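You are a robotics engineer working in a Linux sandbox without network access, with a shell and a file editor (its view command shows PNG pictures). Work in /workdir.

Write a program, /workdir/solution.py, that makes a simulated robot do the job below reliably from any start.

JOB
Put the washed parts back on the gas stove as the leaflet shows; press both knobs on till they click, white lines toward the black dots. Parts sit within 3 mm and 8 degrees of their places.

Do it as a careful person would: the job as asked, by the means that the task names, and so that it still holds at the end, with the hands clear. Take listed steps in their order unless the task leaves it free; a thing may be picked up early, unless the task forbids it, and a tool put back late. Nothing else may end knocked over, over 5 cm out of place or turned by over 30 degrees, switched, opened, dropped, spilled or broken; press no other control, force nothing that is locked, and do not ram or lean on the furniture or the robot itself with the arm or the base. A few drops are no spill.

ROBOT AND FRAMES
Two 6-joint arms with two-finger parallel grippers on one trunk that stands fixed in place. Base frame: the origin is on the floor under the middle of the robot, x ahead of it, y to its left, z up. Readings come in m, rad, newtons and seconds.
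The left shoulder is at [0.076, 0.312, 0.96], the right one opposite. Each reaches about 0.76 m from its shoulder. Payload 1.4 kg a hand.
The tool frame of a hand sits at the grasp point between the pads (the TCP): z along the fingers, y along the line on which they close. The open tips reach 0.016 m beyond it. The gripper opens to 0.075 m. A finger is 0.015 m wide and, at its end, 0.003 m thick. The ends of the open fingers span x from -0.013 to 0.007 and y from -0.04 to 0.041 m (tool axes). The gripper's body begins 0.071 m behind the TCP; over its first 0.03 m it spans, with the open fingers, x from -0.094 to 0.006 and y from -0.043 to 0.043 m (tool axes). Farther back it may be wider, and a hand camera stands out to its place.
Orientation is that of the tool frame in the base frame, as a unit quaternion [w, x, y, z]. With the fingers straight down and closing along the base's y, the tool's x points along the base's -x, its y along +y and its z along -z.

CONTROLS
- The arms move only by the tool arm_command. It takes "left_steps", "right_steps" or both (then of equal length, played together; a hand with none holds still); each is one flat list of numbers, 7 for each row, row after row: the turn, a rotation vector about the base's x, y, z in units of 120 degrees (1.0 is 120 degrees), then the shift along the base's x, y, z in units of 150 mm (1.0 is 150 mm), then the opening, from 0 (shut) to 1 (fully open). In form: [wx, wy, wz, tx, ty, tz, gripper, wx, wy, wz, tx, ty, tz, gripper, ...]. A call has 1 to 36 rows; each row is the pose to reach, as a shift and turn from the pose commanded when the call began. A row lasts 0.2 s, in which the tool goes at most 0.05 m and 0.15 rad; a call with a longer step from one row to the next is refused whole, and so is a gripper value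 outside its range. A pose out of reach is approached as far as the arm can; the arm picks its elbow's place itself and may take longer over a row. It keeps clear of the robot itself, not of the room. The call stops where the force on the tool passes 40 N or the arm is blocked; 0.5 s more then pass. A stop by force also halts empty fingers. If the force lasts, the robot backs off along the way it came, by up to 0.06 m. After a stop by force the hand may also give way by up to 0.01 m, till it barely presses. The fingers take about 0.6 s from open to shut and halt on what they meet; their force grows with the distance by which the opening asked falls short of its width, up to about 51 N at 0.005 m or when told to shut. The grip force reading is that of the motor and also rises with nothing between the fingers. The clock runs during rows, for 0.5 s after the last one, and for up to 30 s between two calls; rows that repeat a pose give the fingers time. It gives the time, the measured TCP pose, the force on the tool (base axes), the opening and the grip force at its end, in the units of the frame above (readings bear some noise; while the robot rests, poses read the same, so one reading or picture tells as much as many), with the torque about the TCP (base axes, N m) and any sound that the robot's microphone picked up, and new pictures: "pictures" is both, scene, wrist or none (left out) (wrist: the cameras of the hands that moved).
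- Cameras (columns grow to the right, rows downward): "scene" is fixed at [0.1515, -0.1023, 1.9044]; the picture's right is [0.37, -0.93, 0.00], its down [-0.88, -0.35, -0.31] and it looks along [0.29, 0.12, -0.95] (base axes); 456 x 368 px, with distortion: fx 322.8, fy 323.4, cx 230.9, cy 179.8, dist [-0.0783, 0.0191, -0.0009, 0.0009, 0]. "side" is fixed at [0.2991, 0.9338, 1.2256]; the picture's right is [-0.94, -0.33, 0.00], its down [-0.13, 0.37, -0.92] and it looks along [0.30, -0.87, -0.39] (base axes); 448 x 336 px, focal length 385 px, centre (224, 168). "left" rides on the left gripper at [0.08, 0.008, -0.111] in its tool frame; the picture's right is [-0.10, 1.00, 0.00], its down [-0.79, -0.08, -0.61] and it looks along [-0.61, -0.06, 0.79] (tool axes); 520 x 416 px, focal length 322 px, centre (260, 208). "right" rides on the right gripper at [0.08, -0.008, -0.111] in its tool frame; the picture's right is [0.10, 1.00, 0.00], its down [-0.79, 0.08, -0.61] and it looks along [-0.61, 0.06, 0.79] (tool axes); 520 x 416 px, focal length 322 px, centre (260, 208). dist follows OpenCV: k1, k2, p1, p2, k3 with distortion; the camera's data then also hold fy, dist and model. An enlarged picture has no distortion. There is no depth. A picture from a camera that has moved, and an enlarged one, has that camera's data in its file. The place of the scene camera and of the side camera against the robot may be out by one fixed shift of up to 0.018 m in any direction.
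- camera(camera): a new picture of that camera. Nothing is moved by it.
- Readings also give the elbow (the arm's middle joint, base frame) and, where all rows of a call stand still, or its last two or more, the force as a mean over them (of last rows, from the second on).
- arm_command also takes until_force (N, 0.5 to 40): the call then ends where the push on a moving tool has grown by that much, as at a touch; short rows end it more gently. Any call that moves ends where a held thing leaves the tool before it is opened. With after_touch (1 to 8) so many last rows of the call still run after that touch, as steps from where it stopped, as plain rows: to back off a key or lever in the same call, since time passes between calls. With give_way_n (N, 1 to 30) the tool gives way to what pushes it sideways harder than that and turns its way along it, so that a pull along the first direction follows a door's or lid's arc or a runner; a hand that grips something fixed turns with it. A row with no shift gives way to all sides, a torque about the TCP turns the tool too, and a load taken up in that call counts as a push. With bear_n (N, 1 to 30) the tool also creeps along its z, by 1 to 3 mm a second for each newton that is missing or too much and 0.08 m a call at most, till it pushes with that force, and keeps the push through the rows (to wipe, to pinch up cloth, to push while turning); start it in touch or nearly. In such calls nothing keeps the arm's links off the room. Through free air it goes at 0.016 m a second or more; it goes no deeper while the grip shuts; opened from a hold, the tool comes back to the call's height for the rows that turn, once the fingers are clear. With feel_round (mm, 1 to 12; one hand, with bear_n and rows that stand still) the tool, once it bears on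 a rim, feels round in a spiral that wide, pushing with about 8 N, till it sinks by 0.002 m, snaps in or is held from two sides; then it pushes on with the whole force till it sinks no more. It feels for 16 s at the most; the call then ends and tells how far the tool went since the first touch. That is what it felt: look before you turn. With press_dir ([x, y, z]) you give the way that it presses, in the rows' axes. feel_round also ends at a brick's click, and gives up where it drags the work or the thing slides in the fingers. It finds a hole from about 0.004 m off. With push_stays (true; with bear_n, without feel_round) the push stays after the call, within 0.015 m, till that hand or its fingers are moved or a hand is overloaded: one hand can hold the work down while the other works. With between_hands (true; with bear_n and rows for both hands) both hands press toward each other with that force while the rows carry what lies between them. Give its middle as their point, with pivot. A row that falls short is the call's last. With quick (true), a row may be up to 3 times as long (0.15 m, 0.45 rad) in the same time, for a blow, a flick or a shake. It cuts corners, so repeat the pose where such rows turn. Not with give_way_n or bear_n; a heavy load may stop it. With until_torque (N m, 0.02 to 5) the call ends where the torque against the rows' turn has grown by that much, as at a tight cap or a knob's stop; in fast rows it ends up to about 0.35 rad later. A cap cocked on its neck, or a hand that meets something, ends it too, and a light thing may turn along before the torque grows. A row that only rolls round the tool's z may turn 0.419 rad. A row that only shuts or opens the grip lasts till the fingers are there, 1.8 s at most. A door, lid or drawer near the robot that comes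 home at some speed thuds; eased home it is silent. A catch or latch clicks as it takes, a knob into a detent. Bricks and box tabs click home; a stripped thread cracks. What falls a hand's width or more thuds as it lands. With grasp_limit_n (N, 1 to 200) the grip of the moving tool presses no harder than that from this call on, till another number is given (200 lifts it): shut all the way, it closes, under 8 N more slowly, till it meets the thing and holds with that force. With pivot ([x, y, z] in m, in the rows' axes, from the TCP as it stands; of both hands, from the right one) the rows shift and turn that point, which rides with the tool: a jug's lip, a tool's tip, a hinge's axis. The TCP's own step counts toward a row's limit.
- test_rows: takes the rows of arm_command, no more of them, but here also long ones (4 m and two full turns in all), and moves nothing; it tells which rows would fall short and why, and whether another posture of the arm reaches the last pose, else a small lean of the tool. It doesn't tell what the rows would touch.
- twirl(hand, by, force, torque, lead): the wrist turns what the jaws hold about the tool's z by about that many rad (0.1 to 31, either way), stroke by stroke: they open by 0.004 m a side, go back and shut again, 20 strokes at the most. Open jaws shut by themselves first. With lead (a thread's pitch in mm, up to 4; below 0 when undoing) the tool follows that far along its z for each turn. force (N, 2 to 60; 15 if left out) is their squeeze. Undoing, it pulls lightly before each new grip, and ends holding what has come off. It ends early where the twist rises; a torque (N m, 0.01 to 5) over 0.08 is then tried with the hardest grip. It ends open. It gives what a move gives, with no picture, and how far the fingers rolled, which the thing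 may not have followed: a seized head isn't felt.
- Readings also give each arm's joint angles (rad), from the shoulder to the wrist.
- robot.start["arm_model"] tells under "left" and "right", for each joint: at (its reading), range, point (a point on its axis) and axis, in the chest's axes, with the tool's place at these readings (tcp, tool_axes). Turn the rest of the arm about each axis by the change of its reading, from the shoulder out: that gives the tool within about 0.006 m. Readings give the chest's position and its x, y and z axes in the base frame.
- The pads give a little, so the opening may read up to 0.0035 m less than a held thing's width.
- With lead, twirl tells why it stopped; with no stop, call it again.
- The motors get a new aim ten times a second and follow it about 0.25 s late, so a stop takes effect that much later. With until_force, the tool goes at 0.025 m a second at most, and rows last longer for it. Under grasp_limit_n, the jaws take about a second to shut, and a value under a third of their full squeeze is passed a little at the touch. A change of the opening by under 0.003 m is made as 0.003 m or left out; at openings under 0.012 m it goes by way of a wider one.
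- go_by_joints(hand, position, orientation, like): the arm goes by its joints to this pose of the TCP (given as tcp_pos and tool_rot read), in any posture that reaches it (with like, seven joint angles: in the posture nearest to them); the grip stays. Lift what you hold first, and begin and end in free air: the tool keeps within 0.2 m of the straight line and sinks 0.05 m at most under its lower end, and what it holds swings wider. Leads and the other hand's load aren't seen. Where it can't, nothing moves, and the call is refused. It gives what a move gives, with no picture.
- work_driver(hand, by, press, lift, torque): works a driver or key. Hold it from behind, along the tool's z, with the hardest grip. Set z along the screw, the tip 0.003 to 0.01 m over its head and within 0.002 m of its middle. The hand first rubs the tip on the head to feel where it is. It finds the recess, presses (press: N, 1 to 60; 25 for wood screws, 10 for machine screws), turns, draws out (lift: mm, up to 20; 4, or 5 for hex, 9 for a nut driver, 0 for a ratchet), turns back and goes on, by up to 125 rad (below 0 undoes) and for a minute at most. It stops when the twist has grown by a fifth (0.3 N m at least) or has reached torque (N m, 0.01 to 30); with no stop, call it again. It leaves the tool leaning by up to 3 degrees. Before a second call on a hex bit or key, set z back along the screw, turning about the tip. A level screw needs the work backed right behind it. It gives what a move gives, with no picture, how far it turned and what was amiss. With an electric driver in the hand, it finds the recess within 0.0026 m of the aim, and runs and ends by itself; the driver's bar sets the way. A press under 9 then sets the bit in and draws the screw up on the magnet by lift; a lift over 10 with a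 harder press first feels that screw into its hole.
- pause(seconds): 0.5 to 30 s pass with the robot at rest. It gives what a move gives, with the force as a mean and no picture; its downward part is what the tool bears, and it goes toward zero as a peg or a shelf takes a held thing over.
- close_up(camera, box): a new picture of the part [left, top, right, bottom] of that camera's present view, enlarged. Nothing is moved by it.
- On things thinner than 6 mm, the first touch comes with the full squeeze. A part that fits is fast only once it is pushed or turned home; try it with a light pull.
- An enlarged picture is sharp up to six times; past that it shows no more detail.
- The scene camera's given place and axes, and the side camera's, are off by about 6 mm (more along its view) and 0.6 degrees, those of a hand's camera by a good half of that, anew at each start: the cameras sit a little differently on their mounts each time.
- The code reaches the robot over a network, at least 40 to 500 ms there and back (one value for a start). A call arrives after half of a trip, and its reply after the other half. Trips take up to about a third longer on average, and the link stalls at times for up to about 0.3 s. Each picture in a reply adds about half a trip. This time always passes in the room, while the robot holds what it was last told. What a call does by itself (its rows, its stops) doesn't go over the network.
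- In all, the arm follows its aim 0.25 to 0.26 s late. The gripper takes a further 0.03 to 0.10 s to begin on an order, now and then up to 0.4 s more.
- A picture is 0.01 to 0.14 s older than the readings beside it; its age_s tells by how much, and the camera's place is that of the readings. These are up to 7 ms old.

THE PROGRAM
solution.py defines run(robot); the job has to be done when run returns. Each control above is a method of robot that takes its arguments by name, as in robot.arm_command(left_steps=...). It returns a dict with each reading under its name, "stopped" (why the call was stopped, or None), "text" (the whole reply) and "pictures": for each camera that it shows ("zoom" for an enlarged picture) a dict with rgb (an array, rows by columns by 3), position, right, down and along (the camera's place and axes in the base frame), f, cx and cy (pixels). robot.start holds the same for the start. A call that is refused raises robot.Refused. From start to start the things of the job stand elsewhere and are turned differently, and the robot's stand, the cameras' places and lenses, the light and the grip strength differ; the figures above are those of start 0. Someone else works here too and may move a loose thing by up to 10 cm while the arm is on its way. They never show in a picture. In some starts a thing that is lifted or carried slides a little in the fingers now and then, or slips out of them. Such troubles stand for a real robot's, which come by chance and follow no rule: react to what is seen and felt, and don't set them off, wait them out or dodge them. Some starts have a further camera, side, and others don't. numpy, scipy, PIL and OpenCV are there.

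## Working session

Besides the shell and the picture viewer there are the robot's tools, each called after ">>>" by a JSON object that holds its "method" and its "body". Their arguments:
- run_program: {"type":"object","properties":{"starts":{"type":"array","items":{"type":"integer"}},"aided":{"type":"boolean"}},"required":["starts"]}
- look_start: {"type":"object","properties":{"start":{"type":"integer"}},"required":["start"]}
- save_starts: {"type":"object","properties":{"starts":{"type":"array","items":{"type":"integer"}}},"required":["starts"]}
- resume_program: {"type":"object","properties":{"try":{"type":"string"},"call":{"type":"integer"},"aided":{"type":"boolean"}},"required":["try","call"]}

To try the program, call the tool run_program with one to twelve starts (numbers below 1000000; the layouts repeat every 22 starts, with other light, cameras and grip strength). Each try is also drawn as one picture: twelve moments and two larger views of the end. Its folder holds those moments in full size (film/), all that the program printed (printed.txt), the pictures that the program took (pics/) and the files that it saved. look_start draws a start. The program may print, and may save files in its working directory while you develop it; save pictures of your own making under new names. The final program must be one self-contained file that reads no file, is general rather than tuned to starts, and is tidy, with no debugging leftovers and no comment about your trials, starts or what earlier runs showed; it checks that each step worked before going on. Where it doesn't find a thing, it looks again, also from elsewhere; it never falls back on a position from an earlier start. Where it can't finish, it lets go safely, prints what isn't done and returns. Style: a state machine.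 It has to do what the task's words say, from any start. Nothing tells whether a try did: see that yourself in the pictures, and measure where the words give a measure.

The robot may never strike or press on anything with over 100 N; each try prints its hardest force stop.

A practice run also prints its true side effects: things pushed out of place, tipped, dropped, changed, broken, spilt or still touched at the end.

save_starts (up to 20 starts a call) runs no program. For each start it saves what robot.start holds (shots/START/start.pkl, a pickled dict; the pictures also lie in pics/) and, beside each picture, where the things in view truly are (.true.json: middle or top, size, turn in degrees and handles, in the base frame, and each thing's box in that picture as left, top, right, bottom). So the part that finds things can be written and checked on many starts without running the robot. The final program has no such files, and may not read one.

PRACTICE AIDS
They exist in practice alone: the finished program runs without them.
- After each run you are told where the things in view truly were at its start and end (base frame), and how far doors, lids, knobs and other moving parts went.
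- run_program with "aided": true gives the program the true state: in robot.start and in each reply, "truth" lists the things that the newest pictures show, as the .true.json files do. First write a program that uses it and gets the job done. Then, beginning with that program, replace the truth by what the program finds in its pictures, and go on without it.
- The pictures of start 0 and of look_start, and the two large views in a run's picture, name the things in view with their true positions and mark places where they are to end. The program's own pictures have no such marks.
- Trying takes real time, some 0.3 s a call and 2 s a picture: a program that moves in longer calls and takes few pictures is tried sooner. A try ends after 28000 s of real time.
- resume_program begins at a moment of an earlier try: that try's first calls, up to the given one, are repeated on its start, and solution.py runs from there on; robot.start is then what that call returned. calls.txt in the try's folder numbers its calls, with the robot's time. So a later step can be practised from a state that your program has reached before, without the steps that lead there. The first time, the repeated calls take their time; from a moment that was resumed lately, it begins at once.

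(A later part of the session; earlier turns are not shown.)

>>> {"method": "run_program", "body": {"starts": [20,22,23,26,27,29,30,31,32,33,34,43]}}

```text
start 20: the program ran to its end; ended at 692 s after 448 calls; force stops 0; side effects: none; picture: runs/016_start20/film.png
truly, at the start (base frame, m): large burner body middle [0.552, 0.281, 0.771], turned 0.0 degrees; large burner crown middle [0.525, -0.491, 0.76], turned 169.0 degrees; large burner cap middle [0.455, 0.158, 0.759], turned -156.0 degrees; pan support middle [0.698, 0.259, 0.775], turned -70.0 degrees; small burner body middle [0.552, -0.388, 0.771], turned 0.0 degrees; small burner crown middle [0.419, 0.294, 0.76], turned -58.0 degrees; small burner cap middle [0.439, -0.469, 0.759], turned -122.0 degrees; pan support middle [0.693, -0.468, 0.775], turned -155.0 degrees; gas knob middle [0.54, 0.19, 0.764], turned -70.0 degrees; gas knob middle [0.508, -0.583, 0.752], turned -21.0 degrees; stove parts board middle [0.58, -0.435, 0.75], turned -90.0 degrees; burner parts board middle [0.58, 0.235, 0.75], turned -90.0 degrees
truly, at the end (base frame, m): large burner body middle [0.612, -0.008, 0.808], turned -89.0 degrees; large burner crown middle [0.621, -0.008, 0.827], turned -168.0 degrees; large burner cap middle [0.622, -0.008, 0.836], turned -146.0 degrees; pan support middle [0.622, -0.008, 0.832], turned -90.0 degrees; small burner body middle [0.613, -0.191, 0.808], turned -90.0 degrees; small burner crown middle [0.622, -0.191, 0.827], turned -139.0 degrees; small burner cap middle [0.623, -0.191, 0.836], turned -14.0 degrees; pan support middle [0.622, -0.191, 0.832], turned 180.0 degrees; gas knob middle [0.499, -0.008, 0.824], turned -90.0 degrees; gas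 knob middle [0.499, -0.192, 0.824], turned -91.0 degrees
seated XXXXXXXXXX tries 2111112111 rec0 let0 sur0 ret1 ret2 rec6 let6 sur6 ret8 ret9

start 22: the program ran to its end; ended at 631 s after 373 calls; force stops 0; side effects: none; picture: runs/016_start22/film.png
truly, at the start (base frame, m): large burner body middle [0.519, 0.428, 0.759], turned -44.0 degrees; large burner crown middle [0.43, -0.464, 0.76], turned 14.0 degrees; large burner cap middle [0.453, 0.25, 0.759], turned -91.0 degrees; pan support middle [0.727, 0.363, 0.775], turned 138.0 degrees; small burner body middle [0.552, -0.339, 0.771], turned 0.0 degrees; small burner crown middle [0.408, 0.148, 0.748], turned 69.0 degrees; small burner cap middle [0.543, -0.462, 0.759], turned -91.0 degrees; pan support middle [0.721, -0.421, 0.775], turned -72.0 degrees; gas knob middle [0.559, 0.298, 0.764], turned 149.0 degrees; gas knob middle [0.538, -0.529, 0.752], turned 161.0 degrees; stove parts board middle [0.58, -0.385, 0.75], turned -90.0 degrees; burner parts board middle [0.569, 0.298, 0.75], turned -91.0 degrees
truly, at the end (base frame, m): large burner body middle [0.613, 0.042, 0.808], turned -89.0 degrees; large burner crown middle [0.622, 0.041, 0.827], turned 8.0 degrees; large burner cap middle [0.623, 0.041, 0.836], turned -125.0 degrees; pan support middle [0.621, 0.042, 0.832], turned 90.0 degrees; small burner body middle [0.612, -0.142, 0.808], turned -90.0 degrees; small burner crown middle [0.622, -0.141, 0.827], turned 12.0 degrees; small burner cap middle [0.622, -0.141, 0.836], turned 3.0 degrees; pan support middle [0.621, -0.142, 0.832], turned -89.0 degrees; gas knob middle [0.499, 0.042, 0.824], turned -91.0 degrees; gas knob middle [0.499, -0.142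, 0.824], turned -91.0 degrees
seated XXXXXXXXXX tries 2111212111 sur0

start 23: the program ran to its end; ended at 545 s after 359 calls; force stops 0; side effects: none; picture: runs/016_start23/film.png
truly, at the start (base frame, m): large burner body middle [0.552, 0.381, 0.771], turned 0.0 degrees; large burner crown middle [0.432, -0.251, 0.76], turned -126.0 degrees; large burner cap middle [0.465, 0.285, 0.759], turned -90.0 degrees; pan support middle [0.695, 0.372, 0.775], turned 102.0 degrees; small burner body middle [0.548, -0.291, 0.771], turned 0.0 degrees; small burner crown middle [0.476, 0.481, 0.748], turned 140.0 degrees; small burner cap middle [0.448, -0.46, 0.749], turned -147.0 degrees; pan support middle [0.659, -0.338, 0.781], turned -90.0 degrees; gas knob middle [0.54, 0.273, 0.764], turned -20.0 degrees; gas knob middle [0.522, -0.452, 0.76], turned 165.0 degrees; burner parts board middle [0.58, 0.335, 0.75], turned -90.0 degrees; stove parts board middle [0.576, -0.337, 0.75], turned -90.0 degrees
truly, at the end (base frame, m): large burner body middle [0.612, 0.092, 0.808], turned -90.0 degrees; large burner crown middle [0.62, 0.092, 0.827], turned -59.0 degrees; large burner cap middle [0.621, 0.091, 0.836], turned -136.0 degrees; pan support middle [0.621, 0.092, 0.832], turned 90.0 degrees; small burner body middle [0.612, -0.091, 0.808], turned -90.0 degrees; small burner crown middle [0.621, -0.091, 0.827], turned 47.0 degrees; small burner cap middle [0.622, -0.091, 0.836], turned -38.0 degrees; pan support middle [0.621, -0.092, 0.832], turned -90.0 degrees; gas knob middle [0.499, 0.092, 0.824], turned -91.0 degrees; gas knob middle [0.499, -0.092, 0.824], turned -90.0 degrees
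truly, parts that move: brown carton back bottom flap turns from 90 (shut) to 0 (open) degrees: 0 at the start, 0 to 0 on the way, 0 at the end; brown carton left bottom flap turns from 90 (shut) to 0 (open) degrees: 0 at the start, 0 to 0 on the way, 0 at the end; brown carton front bottom flap turns from 90 (shut) to 0 (open) degrees: 0 at the start, 0 to 0 on the way, 0 at the end; brown carton right bottom flap turns from 90 (shut) to 0 (open) degrees: -0 at the start, -0 to -0 on the way, -0 at the end
seated XXXXXXXXXX tries 1111111111 ret8

start 26: the program ran to its end; ended at 919 s after 580 calls; force stops 0; side effects: none; picture: runs/016_start26/film.png
truly, at the start (base frame, m): large burner body middle [0.52, 0.355, 0.759], turned -98.0 degrees; large burner crown middle [0.41, -0.326, 0.756], turned -93.0 degrees; large burner cap middle [0.458, 0.189, 0.759], turned 112.0 degrees; pan support middle [0.714, 0.266, 0.775], turned -46.0 degrees; small burner body middle [0.552, -0.388, 0.771], turned 0.0 degrees; small burner crown middle [0.415, 0.376, 0.748], turned 0.0 degrees; small burner cap middle [0.654, -0.357, 0.759], turned -141.0 degrees; pan support middle [0.675, -0.499, 0.775], turned -176.0 degrees; gas knob middle [0.534, 0.165, 0.764], turned -19.0 degrees; gas knob middle [0.443, -0.407, 0.764], turned 116.0 degrees; stove parts board middle [0.58, -0.435, 0.75], turned -90.0 degrees
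truly, at the end (base frame, m): large burner body middle [0.612, -0.008, 0.808], turned -90.0 degrees; large burner crown middle [0.62, -0.008, 0.827], turned -134.0 degrees; large burner cap middle [0.621, -0.009, 0.836], turned -178.0 degrees; pan support middle [0.621, -0.008, 0.832], turned 0.0 degrees; small burner body middle [0.612, -0.192, 0.808], turned -92.0 degrees; small burner crown middle [0.621, -0.192, 0.827], turned -161.0 degrees; small burner cap middle [0.621, -0.192, 0.836], turned -128.0 degrees; pan support middle [0.621, -0.191, 0.832], turned 180.0 degrees; gas knob middle [0.499, -0.008, 0.824], turned -89.0 degrees; gas knob middle [0.499, -0.192, 0.824], turned -90.0 degrees
seated XXXXXXXXXX tries 1112411111 rec4 let4 sur4 sur4 ret4 ret4 ret4 ret4 ret4 ret4 ret4 ret4

start 27: the program ran to its end; ended at 828 s after 618 calls; force stops 1, the hardest at 41 N; side effects: none; picture: runs/016_start27/film.png
truly, at the start (base frame, m): large burner body middle [0.481, 0.254, 0.771], turned -60.0 degrees; large burner crown middle [0.399, -0.337, 0.756], turned 152.0 degrees; large burner cap middle [0.463, 0.153, 0.759], turned 83.0 degrees; pan support middle [0.71, 0.257, 0.775], turned -24.0 degrees; small burner body middle [0.544, -0.391, 0.771], turned -5.0 degrees; small burner crown middle [0.38, 0.273, 0.748], turned 34.0 degrees; small burner cap middle [0.397, -0.545, 0.75], turned 115.0 degrees; pan support middle [0.739, -0.471, 0.775], turned -176.0 degrees; gas knob middle [0.533, 0.167, 0.764], turned -17.0 degrees; gas knob middle [0.696, -0.334, 0.76], turned -7.0 degrees; stove parts board middle [0.568, -0.439, 0.75], turned -95.0 degrees; burner parts board middle [0.57, 0.231, 0.75], turned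 -87.0 degrees
truly, at the end (base frame, m): large burner body middle [0.615, -0.009, 0.808], turned -89.0 degrees; large burner crown middle [0.624, -0.008, 0.827], turned -97.0 degrees; large burner cap middle [0.625, -0.008, 0.836], turned 95.0 degrees; pan support middle [0.624, -0.009, 0.832], turned 1.0 degrees; small burner body middle [0.618, -0.192, 0.808], turned -89.0 degrees; small burner crown middle [0.626, -0.192, 0.827], turned 41.0 degrees; small burner cap middle [0.626, -0.191, 0.836], turned -128.0 degrees; pan support middle [0.628, -0.194, 0.832], turned -179.0 degrees; gas knob middle [0.502, -0.012, 0.824], turned -88.0 degrees; gas knob middle [0.506, -0.195, 0.824], turned -88.0 degrees
seated XXXXXXXXXX tries 1111231213 ret9 ret9 ret9 ret9 rec9 ret9

start 29: the program ran to its end; ended at 746 s after 417 calls; force stops 0; side effects: none; picture: runs/016_start29/film.png
truly, at the start (base frame, m): large burner body middle [0.516, 0.391, 0.771], turned 174.0 degrees; large burner crown middle [0.402, -0.307, 0.756], turned -129.0 degrees; large burner cap middle [0.451, 0.277, 0.759], turned -141.0 degrees; pan support middle [0.733, 0.332, 0.775], turned -84.0 degrees; small burner body middle [0.552, -0.338, 0.771], turned 0.0 degrees; small burner crown middle [0.412, 0.384, 0.756], turned -45.0 degrees; small burner cap middle [0.402, -0.194, 0.747], turned -3.0 degrees; pan support middle [0.704, -0.461, 0.775], turned 73.0 degrees; gas knob middle [0.539, 0.256, 0.764], turned 124.0 degrees; gas knob middle [0.496, -0.531, 0.752], turned -33.0 degrees; stove parts board middle [0.58, -0.385, 0.75], turned -90.0 degrees
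truly, at the end (base frame, m): large burner body middle [0.613, 0.042, 0.808], turned -89.0 degrees; large burner crown middle [0.622, 0.041, 0.827], turned -28.0 degrees; large burner cap middle [0.623, 0.041, 0.836], turned -94.0 degrees; pan support middle [0.622, 0.043, 0.832], turned -90.0 degrees; small burner body middle [0.613, -0.142, 0.808], turned -90.0 degrees; small burner crown middle [0.621, -0.142, 0.827], turned -52.0 degrees; small burner cap middle [0.622, -0.143, 0.836], turned 57.0 degrees; pan support middle [0.622, -0.142, 0.832], turned 90.0 degrees; gas knob middle [0.499, 0.042, 0.824], turned -90.0 degrees; gas knob middle [0.499, -0.142, 0.824], turned -89.0 degrees
seated XXXXXXXXXX tries 2113111111 sur3 ret4 ret8

start 30: the program ran to its end; ended at 648 s after 416 calls; force stops 0; side effects: none; picture: runs/016_start30/film.png
truly, at the start (base frame, m): large burner body middle [0.547, 0.417, 0.759], turned -74.0 degrees; large burner crown middle [0.436, -0.347, 0.76], turned 106.0 degrees; large burner cap middle [0.463, 0.299, 0.759], turned 98.0 degrees; pan support middle [0.714, 0.309, 0.775], turned 20.0 degrees; small burner body middle [0.552, -0.338, 0.771], turned 0.0 degrees; small burner crown middle [0.38, 0.305, 0.748], turned -83.0 degrees; small burner cap middle [0.438, -0.485, 0.759], turned -45.0 degrees; pan support middle [0.748, -0.427, 0.775], turned -21.0 degrees; gas knob middle [0.532, 0.285, 0.764], turned 167.0 degrees; gas knob middle [0.535, -0.516, 0.752], turned -89.0 degrees; stove parts board middle [0.58, -0.385, 0.75], turned -90.0 degrees
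truly, at the end (base frame, m): large burner body middle [0.613, 0.042, 0.808], turned -90.0 degrees; large burner crown middle [0.622, 0.041, 0.827], turned -171.0 degrees; large burner cap middle [0.622, 0.041, 0.836], turned 129.0 degrees; pan support middle [0.622, 0.042, 0.832], turned 0.0 degrees; small burner body middle [0.613, -0.141, 0.808], turned -90.0 degrees; small burner crown middle [0.621, -0.142, 0.827], turned -78.0 degrees; small burner cap middle [0.621, -0.142, 0.836], turned 77.0 degrees; pan support middle [0.622, -0.141, 0.832], turned 0.0 degrees; gas knob middle [0.499, 0.042, 0.824], turned -90.0 degrees; gas knob middle [0.499, -0.142, 0.824], turned -90.0 degrees
truly, parts that move: brown carton back bottom flap turns from 90 (shut) to 0 (open) degrees: 0 at the start, 0 to 0 on the way, 0 at the end; brown carton left bottom flap turns from 90 (shut) to 0 (open) degrees: 0 at the start, 0 to 0 on the way, 0 at the end
seated XXXXXXXXXX tries 1112111111 ret1 ret4

start 31: the program ran to its end; ended at 629 s after 369 calls; force stops 0; side effects: none; picture: runs/016_start31/film.png
truly, at the start (base frame, m): large burner body middle [0.592, 0.362, 0.759], turned 5.0 degrees; large burner crown middle [0.529, -0.592, 0.748], turned 13.0 degrees; large burner cap middle [0.458, 0.175, 0.759], turned -82.0 degrees; pan support middle [0.687, 0.22, 0.775], turned 178.0 degrees; small burner body middle [0.552, -0.388, 0.771], turned 0.0 degrees; small burner crown middle [0.418, 0.34, 0.755], turned 17.0 degrees; small burner cap middle [0.424, -0.526, 0.759], turned -146.0 degrees; pan support middle [0.735, -0.482, 0.775], turned 140.0 degrees; gas knob middle [0.538, 0.183, 0.764], turned 132.0 degrees; gas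 knob middle [0.44, -0.414, 0.764], turned 133.0 degrees; stove parts board middle [0.58, -0.435, 0.75], turned -90.0 degrees; burner parts board middle [0.565, 0.24, 0.75], turned -82.0 degrees
truly, at the end (base frame, m): large burner body middle [0.612, -0.009, 0.808], turned -89.0 degrees; large burner crown middle [0.62, -0.008, 0.827], turned 42.0 degrees; large burner cap middle [0.62, -0.007, 0.836], turned -110.0 degrees; pan support middle [0.621, -0.008, 0.832], turned 180.0 degrees; small burner body middle [0.613, -0.192, 0.808], turned -90.0 degrees; small burner crown middle [0.622, -0.192, 0.827], turned -155.0 degrees; small burner cap middle [0.623, -0.191, 0.836], turned -174.0 degrees; pan support middle [0.622, -0.192, 0.832], turned -180.0 degrees; gas knob middle [0.499, -0.008, 0.824], turned -91.0 degrees; gas knob middle [0.499, -0.192, 0.824], turned -91.0 degrees
seated XXXXXXXXXX tries 1112111111

start 32: the program ran to its end; ended at 677 s after 427 calls; force stops 0; side effects: none; picture: runs/016_start32/film.png
truly, at the start (base frame, m): large burner body middle [0.552, 0.282, 0.771], turned 0.0 degrees; large burner crown middle [0.43, -0.381, 0.76], turned 179.0 degrees; large burner cap middle [0.46, 0.214, 0.759], turned 123.0 degrees; pan support middle [0.74, 0.249, 0.775], turned 152.0 degrees; small burner body middle [0.552, -0.388, 0.771], turned 0.0 degrees; small burner crown middle [0.404, 0.103, 0.748], turned 93.0 degrees; small burner cap middle [0.634, -0.35, 0.759], turned 4.0 degrees; pan support middle [0.675, -0.51, 0.775], turned -88.0 degrees; gas knob middle [0.54, 0.173, 0.764], turned -20.0 degrees; gas knob middle [0.424, -0.551, 0.759], turned -50.0 degrees; stove parts board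 middle [0.58, -0.435, 0.75], turned -90.0 degrees
truly, at the end (base frame, m): large burner body middle [0.613, -0.007, 0.808], turned -90.0 degrees; large burner crown middle [0.622, -0.007, 0.827], turned 173.0 degrees; large burner cap middle [0.621, -0.007, 0.836], turned 94.0 degrees; pan support middle [0.622, -0.008, 0.832], turned -180.0 degrees; small burner body middle [0.612, -0.192, 0.808], turned -90.0 degrees; small burner crown middle [0.621, -0.192, 0.827], turned 81.0 degrees; small burner cap middle [0.622, -0.193, 0.836], turned 8.0 degrees; pan support middle [0.622, -0.192, 0.832], turned -90.0 degrees; gas knob middle [0.499, -0.008, 0.824], turned -90.0 degrees; gas knob middle [0.499, -0.192, 0.824], turned -90.0 degrees
seated XXXXXXXXXX tries 1111113111 ret4 ret4 ret4 ret4 sur6

start 33: the program ran to its end; ended at 541 s after 362 calls; force stops 0; side effects: none; picture: runs/016_start33/film.png
truly, at the start (base frame, m): large burner body middle [0.495, 0.39, 0.759], turned -141.0 degrees; large burner crown middle [0.593, -0.58, 0.748], turned 140.0 degrees; large burner cap middle [0.464, 0.191, 0.759], turned -90.0 degrees; pan support middle [0.726, 0.305, 0.775], turned 146.0 degrees; small burner body middle [0.552, -0.389, 0.771], turned 0.0 degrees; small burner crown middle [0.427, 0.268, 0.76], turned 155.0 degrees; small burner cap middle [0.404, -0.454, 0.753], turned -4.0 degrees; pan support middle [0.663, -0.435, 0.781], turned -90.0 degrees; gas knob middle [0.539, 0.179, 0.764], turned -20.0 degrees; gas knob middle [0.42, -0.211, 0.752], turned 106.0 degrees; stove parts board middle [0.58, -0.435, 0.75], turned -90.0 degrees; burner parts board middle [0.579, 0.241, 0.75], turned -90.0 degrees
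truly, at the end (base frame, m): large burner body middle [0.613, -0.008, 0.808], turned -90.0 degrees; large burner crown middle [0.622, -0.009, 0.827], turned -126.0 degrees; large burner cap middle [0.622, -0.009, 0.836], turned -100.0 degrees; pan support middle [0.622, -0.008, 0.832], turned 180.0 degrees; small burner body middle [0.613, -0.192, 0.808], turned -90.0 degrees; small burner crown middle [0.622, -0.192, 0.827], turned 84.0 degrees; small burner cap middle [0.623, -0.192, 0.836], turned -43.0 degrees; pan support middle [0.62, -0.193, 0.832], turned -90.0 degrees; gas knob middle [0.499, -0.008, 0.824], turned -91.0 degrees; gas knob middle [0.499, -0.192, 0.824], turned -90.0 degrees
seated XXXXXXXXXX tries 1111211111

start 34: the program ran to its end; ended at 612 s after 396 calls; force stops 0; side effects: none; picture: runs/016_start34/film.png
truly, at the start (base frame, m): large burner body middle [0.458, 0.373, 0.76], turned -88.0 degrees; large burner crown middle [0.401, -0.161, 0.748], turned 52.0 degrees; large burner cap middle [0.462, 0.19, 0.759], turned -92.0 degrees; pan support middle [0.624, 0.316, 0.776], turned 7.0 degrees; small burner body middle [0.552, -0.388, 0.771], turned 0.0 degrees; small burner crown middle [0.419, 0.032, 0.748], turned -3.0 degrees; small burner cap middle [0.45, -0.554, 0.752], turned 172.0 degrees; pan support middle [0.703, -0.501, 0.775], turned -179.0 degrees; gas knob middle [0.536, 0.175, 0.764], turned -22.0 degrees; gas knob middle [0.415, -0.306, 0.752], turned -71.0 degrees; stove parts board middle [0.58, -0.435, 0.75], turned -90.0 degrees; burner parts board middle [0.578, 0.235, 0.75], turned -92.0 degrees
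truly, at the end (base frame, m): large burner body middle [0.613, -0.008, 0.808], turned -90.0 degrees; large burner crown middle [0.622, -0.007, 0.827], turned 114.0 degrees; large burner cap middle [0.623, -0.007, 0.836], turned -122.0 degrees; pan support middle [0.622, -0.008, 0.832], turned 0.0 degrees; small burner body middle [0.613, -0.191, 0.808], turned -91.0 degrees; small burner crown middle [0.621, -0.192, 0.827], turned -10.0 degrees; small burner cap middle [0.621, -0.192, 0.836], turned -94.0 degrees; pan support middle [0.622, -0.192, 0.832], turned -180.0 degrees; gas knob middle [0.499, -0.008, 0.824], turned -91.0 degrees; gas knob middle [0.499, -0.192, 0.824], turned -89.0 degrees
seated XXXXXXXXXX tries 2111111111 ret8

start 43: the program ran to its end; ended at 682 s after 418 calls; force stops 0; side effects: none; picture: runs/016_start43/film.png
truly, at the start (base frame, m): large burner body middle [0.425, 0.335, 0.759], turned -77.0 degrees; large burner crown middle [0.409, -0.437, 0.76], turned 133.0 degrees; large burner cap middle [0.476, 0.146, 0.759], turned -86.0 degrees; pan support middle [0.669, 0.21, 0.781], turned -86.0 degrees; small burner body middle [0.55, -0.504, 0.771], turned -120.0 degrees; small burner crown middle [0.629, 0.33, 0.754], turned -177.0 degrees; small burner cap middle [0.415, -0.345, 0.747], turned -6.0 degrees; pan support middle [0.701, -0.517, 0.775], turned 61.0 degrees; gas knob middle [0.563, 0.159, 0.764], turned -56.0 degrees; gas knob middle [0.468, -0.607, 0.752], turned 57.0 degrees; stove parts board middle [0.563, -0.483, 0.75], turned -94.0 degrees
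truly, at the end (base frame, m): large burner body middle [0.612, -0.058, 0.808], turned -89.0 degrees; large burner crown middle [0.621, -0.058, 0.827], turned -136.0 degrees; large burner cap middle [0.621, -0.057, 0.836], turned -99.0 degrees; pan support middle [0.621, -0.057, 0.832], turned -90.0 degrees; small burner body middle [0.613, -0.242, 0.808], turned -91.0 degrees; small burner crown middle [0.622, -0.241, 0.827], turned 86.0 degrees; small burner cap middle [0.623, -0.241, 0.836], turned 22.0 degrees; pan support middle [0.622, -0.243, 0.832], turned 90.0 degrees; gas knob middle [0.499, -0.058, 0.824], turned -90.0 degrees; gas knob middle [0.499, -0.242, 0.824], turned -90.0 degrees
seated XXXXXXXXXX tries 1112121111
```

```bash
cd /workdir; cat tools/ins.py; python tools/ins.py 016 | tail -30
```

```text
"""usage: ins.py RUNPREFIX [kind]: every insertion at a seat"""
import sys,glob,re,numpy as np
rows=[]
for d in sorted(glob.glob(f'/workdir/runs/{sys.argv[1]}_start*'),key=lambda s:int(s.split('start')[-1])):
    st=d.split('start')[-1]; k=0
    L=open(d+'/log.txt').read().split('\n')
    for i,l in enumerate(L):
        if l.startswith('=='): w=l.split(); part=' '.join(w[1:w.index('of')]); arm=w[-2]; k=0
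        if ' align ' in l: lean=int(re.search(r'lean(\d+)',l)[1]); where=l.split()[-1]; g=l.split()[2]
        if l.endswith(' insert') and where=='seat':
            steps=[]; j=i+1
            vec=lambda s: np.array(re.search(r'\[(.*?)\]',s)[1].split(),float)
            seen=vec(L[i-1]) if 'seen' in L[i-1] else None
            while L[j].startswith('  '):
                if L[j].startswith('      '): steps.append((L[j].split()[0][0],vec(L[j])))
                j+=1
            rest=' '.join(L[j:j+22]); nxt=[x.split()[1] for x in L[j:j+22] if re.match(r'#\d+ \w+',x)]
            ok='retry' not in nxt[:3] or nxt[1]=='release'; gap=re.search(r'gap (\S+)',rest)
            rows.append((part,st,arm,k,lean,g,ok,steps,gap and gap[1],nxt[:3],L[i].split()[0])); k+=1
import collections
S=collections.defaultdict(lambda:[0,0,0])
for r in rows:
    s=S[r[0],min(r[3],3)]; s[0]+=1; s[1]+=r[6]; s[2]+=r[6] and any(a=='w' for a,_ in r[7])
for k in sorted(S): print(k,'tries %d ok %d (by wiggle %d)'%tuple(S[k]))
if len(sys.argv)>2:
    for r in rows:
        if sys.argv[2] in r[0] and (len(sys.argv)<4 or not r[6] or any(a=='w' for a,_ in r[7])): print(r[0][:1],r[1],r[10],r[2][0],r[3],r[4],r[5],'OK ' if r[6] else 'BAD',' '.join(f"{a}({v[0]:.1f},{v[1]:.1f},{v[2]:.1f})" for a,v in r[7]),'gap',r[8],r[9][1])
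('gas knob', 0) tries 25 ok 18 (by wiggle 0)
('gas knob', 1) tries 7 ok 6 (by wiggle 0)
('gas knob', 2) tries 1 ok 0 (by wiggle 0)
('gas knob', 3) tries 2 ok 1 (by wiggle 0)
('large burner body', 0) tries 12 ok 12 (by wiggle 0)
('large burner cap', 0) tries 13 ok 8 (by wiggle 0)
('large burner cap', 1) tries 5 ok 3 (by wiggle 0)
('large burner cap', 2) tries 2 ok 0 (by wiggle 0)
('large burner cap', 3) tries 6 ok 1 (by wiggle 0)
('large burner crown', 0) tries 12 ok 11 (by wiggle 0)
('large burner crown', 1) tries 1 ok 1 (by wiggle 0)
('pan support', 0) tries 24 ok 24 (by wiggle 0)
('small burner body', 0) tries 12 ok 10 (by wiggle 0)
('small burner body', 1) tries 2 ok 2 (by wiggle 0)
('small burner cap', 0) tries 13 ok 13 (by wiggle 0)
('small burner crown', 0) tries 12 ok 12 (by wiggle 0)
```

```bash
cd /workdir; grep -n "== gas knob\|== knob" runs/016_start27/log.txt; awk '/knob of the right/{f=1} f' runs/016_start27/log.txt | grep -v "^      sink" | cut -c1-150 | head -150
```

```text
365:== gas knob of the left burner left t441
431:== gas knob of the right burner right t506
641:== gas knob of the right burner right t668
775:== gas knob of the right burner right t799
  found gas knob of the right burner s0.53 m61 t38 [  73. -241.  -59.]
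  found small burner body of the right burner s0.66 m156 t2 [ -77. -282.  -38.]
  found pan support of the right burner s0.72 m827 t5 [ 115. -372.  -64.]
  found small burner cap of the right burner s0.83 m95 t12 [-225. -443.  -61.]
#14 calibrate
  #15 stove s0.66 m521 [-7.9 8.2 -16.5 2.0 1.2 -0.4]
  #16 stove s0.67 m395 [-0.6 -0.4 -1.5 0.1 0.1 -0.1]
  #17 stove s0.70 m485 [1.2 -2.3 0.7 -0.0 -0.0 -0.2]
  #19 stove s0.68 m538 [-16.8 0.3 -22.2 -0.3 1.8 -2.5]
  #20 stove s0.60 m314 [2.4 -1.5 0.3 -0.2 -0.2 -0.1]
  #21 stove s0.68 m464 [3.6 3.8 1.0 -0.0 -0.1 0.5]
#21 choose
== large burner body of the left burner left t72
#21 look
  #23 look s0.63 m176 [-0.4 1.7 2.2 -0.7 -2.3 -0.4] tilt1
  #23 drop 2.4
#23 plan
#23 approach g0 lean50 w74.9 F[2 -0 1] c0.8 tw0
  #25 approach s0.53 m94 [-0.2 -0.7 1.1 -0.2 0.1 -0.2] tilt0
#25 take
      take [ 0.   0.8 -0.1  0.1  0.  -0.4] lag [ 1.6 -1.6  0.4] F [-1. -0. -0.]
  #32 in hand s0.55 m82 [0.4 0.7 -0.3 0.4 0.2 -0.5] tilt1
#32 carry g0 lean50 w23.8 F[2 0 -4] 
#33 align g0 lean50 w23.8 F[-5 3 -2] seat
  #34 in hand s0.61 m113 [0.9 0.1 -0.3 0.2 -0.1 0.5] tilt0
  #34 stove s0.63 m394 [-1.1 1.5 -0.6 0.0 0.1 0.0]
      seen [ 0.2  1.7 34.9  0.2  0.3  0.6] lag [ 1.7 -3.3  0.5] F [-5.  3. -2.]
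#41 align g0 lean50 w23.8 F[-2 1 -4] seat
  #42 in hand s0.57 m99 [-0.4 -0.2 0.1 0.2 -0.0 0.0] tilt0
  #43 stove s0.68 m397 [0.1 -0.2 0.5 -0.0 -0.1 0.0]
      seen [ 0.  -0.5 24.2  0.1 -0.1  0.1] lag [ 2.4 -0.9  5.5] F [-2.  1. -4.]
#43 insert
      down [-0.4  0.8 21.7  0.1  0.1  0.1] lag [ 2.9 -1.8  2.5] F [ 2. -1.  0.]
      down [ 0.3 -0.2 17.6  0.1 -0.1  0.1] lag [ 2.1 -0.8  1.1] F [0. 1. 2.]
      down [ 0.3  0.3 12.8  0.1 -0.1  0.1] lag [ 2.1 -1.2  0.4] F [ 0. -1.  2.]
      down [ 0.4  0.7  6.8  0.1 -0.1  0.3] lag [ 2.  -1.6  1. ] F [ 1. -0.  2.]
      down [ 0.5  0.6  0.9  0.1 -0.1  0.1] lag [ 1.9 -1.4  1.4] F [-1.  0.  2.]
      down [ 0.3  0.5 -0.8  0.  -0.2  0.1] lag [ 2.1 -1.3  0.7] F [ 3. -2.  1.]
#49 confirm
  #50 in hand s0.53 m71 [0.3 -0.3 -0.1 -0.2 0.1 -0.3] tilt0
  #50 gap -0.8 [0.7 0.3 -0.9 -0.2 -0.1 -0.1]
#50 release
#53 check
  #54 stove s0.56 m398 [-0.2 -0.7 0.2 -0.0 -0.1 0.0]
  #54 placed s0.47 m69 [1.0 -0.7 -0.4 0.1 -0.2 -0.3] tilt0
#54 choose
== small burner body of the right burner right t122
#55 look
  #57 look s0.66 m171 [0.1 0.3 2.7 0.0 1.6 -0.3] tilt1
  #57 drop 3.0
#57 plan
#57 approach g0 lean35 w74.9 F[-8 2 1] c0.4 tw0
  #59 approach s0.60 m110 [1.8 -3.7 -0.5 0.2 -0.1 0.1] tilt1
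#59 take
      take [-0.4 -0.5  0.  -0.1 -0.   0.2] lag [ 1.6  1.7 -0.3] F [-6.  1.  1.]
  #65 in hand s0.58 m79 [0.7 1.9 0.2 -0.3 0.8 -0.5] tilt1
#65 carry g0 lean35 w23.4 F[2 -1 -3] 
#66 align g0 lean35 w23.4 F[2 0 2] seat
  #67 in hand s0.70 m124 [1.1 0.1 0.1 0.2 -0.4 0.2] tilt0
  #67 stove s0.54 m191 [-0.9 1.9 -0.1 0.1 0.1 -0.0]
      seen [-1.1 -1.2 36.6  0.3  0.   0.6] lag [ 2.8 -0.6 -1.2] F [2. 0. 2.]
#74 align g0 lean35 w23.4 F[-6 -1 -2] seat
  #75 in hand s0.67 m113 [0.1 0.0 0.2 -0.1 0.1 0.1] tilt0
  #76 stove s0.60 m210 [-0.2 0.6 0.5 0.1 0.0 0.1]
      seen [ 1.3 -0.1 25.9 -0.1 -0.2 -0. ] lag [1.4 1.  1.6] F [-6. -1. -2.]
#83 align g0 lean35 w23.4 F[7 2 -1] seat
  #84 in hand s0.67 m114 [-0.0 0.2 -0.4 0.0 0.3 -0.1] tilt0
  #85 stove s0.62 m220 [0.1 0.5 0.5 -0.0 -0.1 0.1]
      seen [ 1.1  0.6 25.   0.1  0.  -0.1] lag [ 1.  -1.   2.2] F [ 7.  2. -1.]
#92 align g0 lean36 w23.4 F[5 2 -1] seat
  #93 in hand s0.68 m118 [-0.2 -0.2 0.0 -0.1 -0.1 -0.0] tilt0
  #94 stove s0.62 m216 [-0.0 -0.7 0.1 -0.0 0.0 -0.1]
      seen [-1.6 -0.6 23.9 -0.2  0.3 -0.1] lag [1.4 0.6 0.8] F [ 5.  2. -1.]
#94 insert
      down [-0.1 -0.4 18.7 -0.2 -0.  -0.1] lag [1.6 1.1 0.5] F [ 3.  0. -0.]
      down [ 0.  -0.1 14.1 -0.2 -0.1 -0. ] lag [ 1.4  0.8 -0.4] F [ 8.  3. -1.]
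      down [-0.2  0.5  9.2 -0.1 -0.3  0. ] lag [ 1.6  0.2 -1. ] F [ 1. -1.  1.]
      down [ 0.   0.6  4.2 -0.2 -0.  -0. ] lag [ 1.4  0.1 -1.4] F [-2. -2.  2.]
      down [-0.3  0.8 -1.  -0.1 -0.2  0. ] lag [ 1.7 -0.2 -1.7] F [2. 0. 2.]
#99 confirm
  #100 in hand s0.60 m83 [0.2 -0.3 0.4 -0.4 -0.3 -0.2] tilt1
  #100 gap -0.3 [-0.1 0.5 -0.6 -0.4 -0.5 -0.2]
#100 release
#103 check
  #104 stove s0.52 m234 [-0.4 1.5 0.6 0.0 0.0 -0.1]
  #104 placed s0.59 m102 [0.5 -0.1 -0.4 -0.3 -0.2 -0.1] tilt0
#104 choose
== large burner crown of the left burner right t180
#104 look
  #106 look s0.59 m89 [-0.4 0.8 1.0 16.2 -4.4 -45.1] tilt18
  #106 drop 0.7
#106 plan
#106 approach g1 lean45 w74.5 F[5 -1 -1] c1.7 tw0
  #108 approach s0.72 m120 [2.4 0.4 -0.9 0.3 -0.2 0.2] tilt18
#108 take
      take [-0.9 -0.1  0.   0.   0.2  0. ] lag [ 0.2  0.7 -1.1] F [ 2.  3. -3.]
  #114 in hand s0.74 m112 [0.7 -1.9 1.8 -0.2 0.3 -0.1] tilt17
#114 carry g1 lean45 w56.7 F[-0 -0 -4] 
#115 align g1 lean45 w56.7 F[-11 -5 -2] seat
  #116 in hand s0.83 m127 [0.8 -0.9 -0.4 -0.3 0.1 -0.0] tilt1
  #116 stove s0.48 m137 [-0.6 -0.2 -0.6 -0.1 -0.2 -0.2]
      seen [-1.5 -3.2 20.7 -0.5  1.  -0. ] lag [2.8 2.4 2.7] F [-11.  -5.  -2.]
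#123 align g1 lean45 w56.7 F[-11 -6 -0] seat
  #124 in hand s0.83 m127 [0.1 0.3 -0.2 0.1 0.0 -0.0] tilt0
  #125 stove s0.51 m144 [1.3 -0.4 -0.3 0.0 0.1 0.5]
      seen [ 0.3  1.2 15.2  0.2 -0.2  0. ] lag [2.7 1.4 1.8] F [-11.  -6.  -0.]
#127 align g1 lean45 w56.3 F[3 2 0] seat
  #128 in hand s0.83 m125 [-0.1 -0.2 -0.1 -0.1 -0.0 0.0] tilt0
  #129 stove s0.50 m136 [-0.2 -1.2 0.4 -0.1 -0.0 -0.3]
      seen [-0.5  0.1 12.6  0.1  0.1 -0. ] lag [3.3 1.3 1.9] F [3. 2. 0.]
#129 insert
      down [-0.3  0.9  8.5 -0.2 -0.  -0. ] lag [3.6 0.5 0.5] F [-0.  0.  2.]
      down [ 0.1  0.1  3.3 -0.2 -0.1 -0.1] lag [3.2 1.2 0.2] F [1. 0. 1.]
      down [ 1.   1.1 -0.7 -0.  -0.4  0. ] lag [ 2.4  0.1 -0.6] F [2. 0. 1.]
#132 confirm
  #133 in hand s0.81 m90 [-0.3 -0.3 -0.2 -0.0 0.2 0.0] tilt0
  #133 gap -0.7 [0.9 0.8 -0.8 -0.0 -0.3 0.0]
#133 release
#136 check
  #137 stove s0.54 m202 [1.0 -0.8 0.4 0.2 0.1 0.1]
  #137 placed s0.83 m114 [1.1 0.7 -0.3 -0.0 -0.1 0.0] tilt0
#137 choose
== small burner crown of the right burner right t224
#137 look
  #139 look s0.73 m103 [1.3 1.7 -1.8 -1.3 0.8 -6.2] tilt0
  #139 drop -1.3
#139 plan
#139 approach g1 lean50 w74.5 F[-4 -7 1] c3.2 tw0
  #141 approach s0.68 m71 [-2.4 0.6 0.3 -0.1 0.3 0.0] tilt1
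#141 take
      take [-0.6 -0.2  0.5  0.  -0.1 -0.2] lag [ 0.1 -0.2 -2.5] F [ -4. -10.   2.]
  #147 in hand s0.74 m56 [0.8 -0.3 2.2 -0.1 -0.0 0.2] tilt1
#147 carry g1 lean50 w40.3 F[3 8 -3] 
#148 align g1 lean50 w40.3 F[-1 0 2] seat
  #149 in hand s0.78 m68 [0.8 0.8 0.0 -0.1 0.0 -0.0] tilt1
  #149 stove s0.60 m245 [-1.2 0.2 -0.4 -0.2 -0.2 0.5]
      seen [-1.1 -2.3 22.1 -0.1  0.9 -0. ] lag [2.5 2.7 1. ] F [-1.  0.  2.]
#155 align g1 lean50 w40.3 F[-3 0 1] seat
  #156 in hand s0.83 m71 [0.4 0.6 -0.6 0.1 0.0 0.0] tilt0
  #157 stove s0.60 m241 [0.5 0.1 -0.1 -0.0 -0.0 -0.0]
      seen [-0.1  0.1 10.9  0.1  0.   0. ] lag [2.9 1.7 1.9] F [-3.  0.  1.]
#157 insert
      down [ 0.  -0.3  7.1  0.2 -0.1  0. ] lag [2.9 2.1 0.3] F [ 1. -0.  1.]
      down [ 0.6  0.2  1.5  0.1 -0.   0.1] lag [2.3 1.6 0.4] F [-4. -0.  1.]
      down [ 0.9  0.8 -0.4  0.1 -0.3  0.1] lag [ 2.   1.  -0.7] F [ 2. -0.  2.]
#160 confirm
  #161 in hand s0.78 m41 [0.1 -0.4 -0.0 -0.0 0.2 -0.0] tilt0
  #161 gap -0.3 [1.1 0.4 -0.4 0.1 -0.1 0.1]
#161 release
#164 check
```

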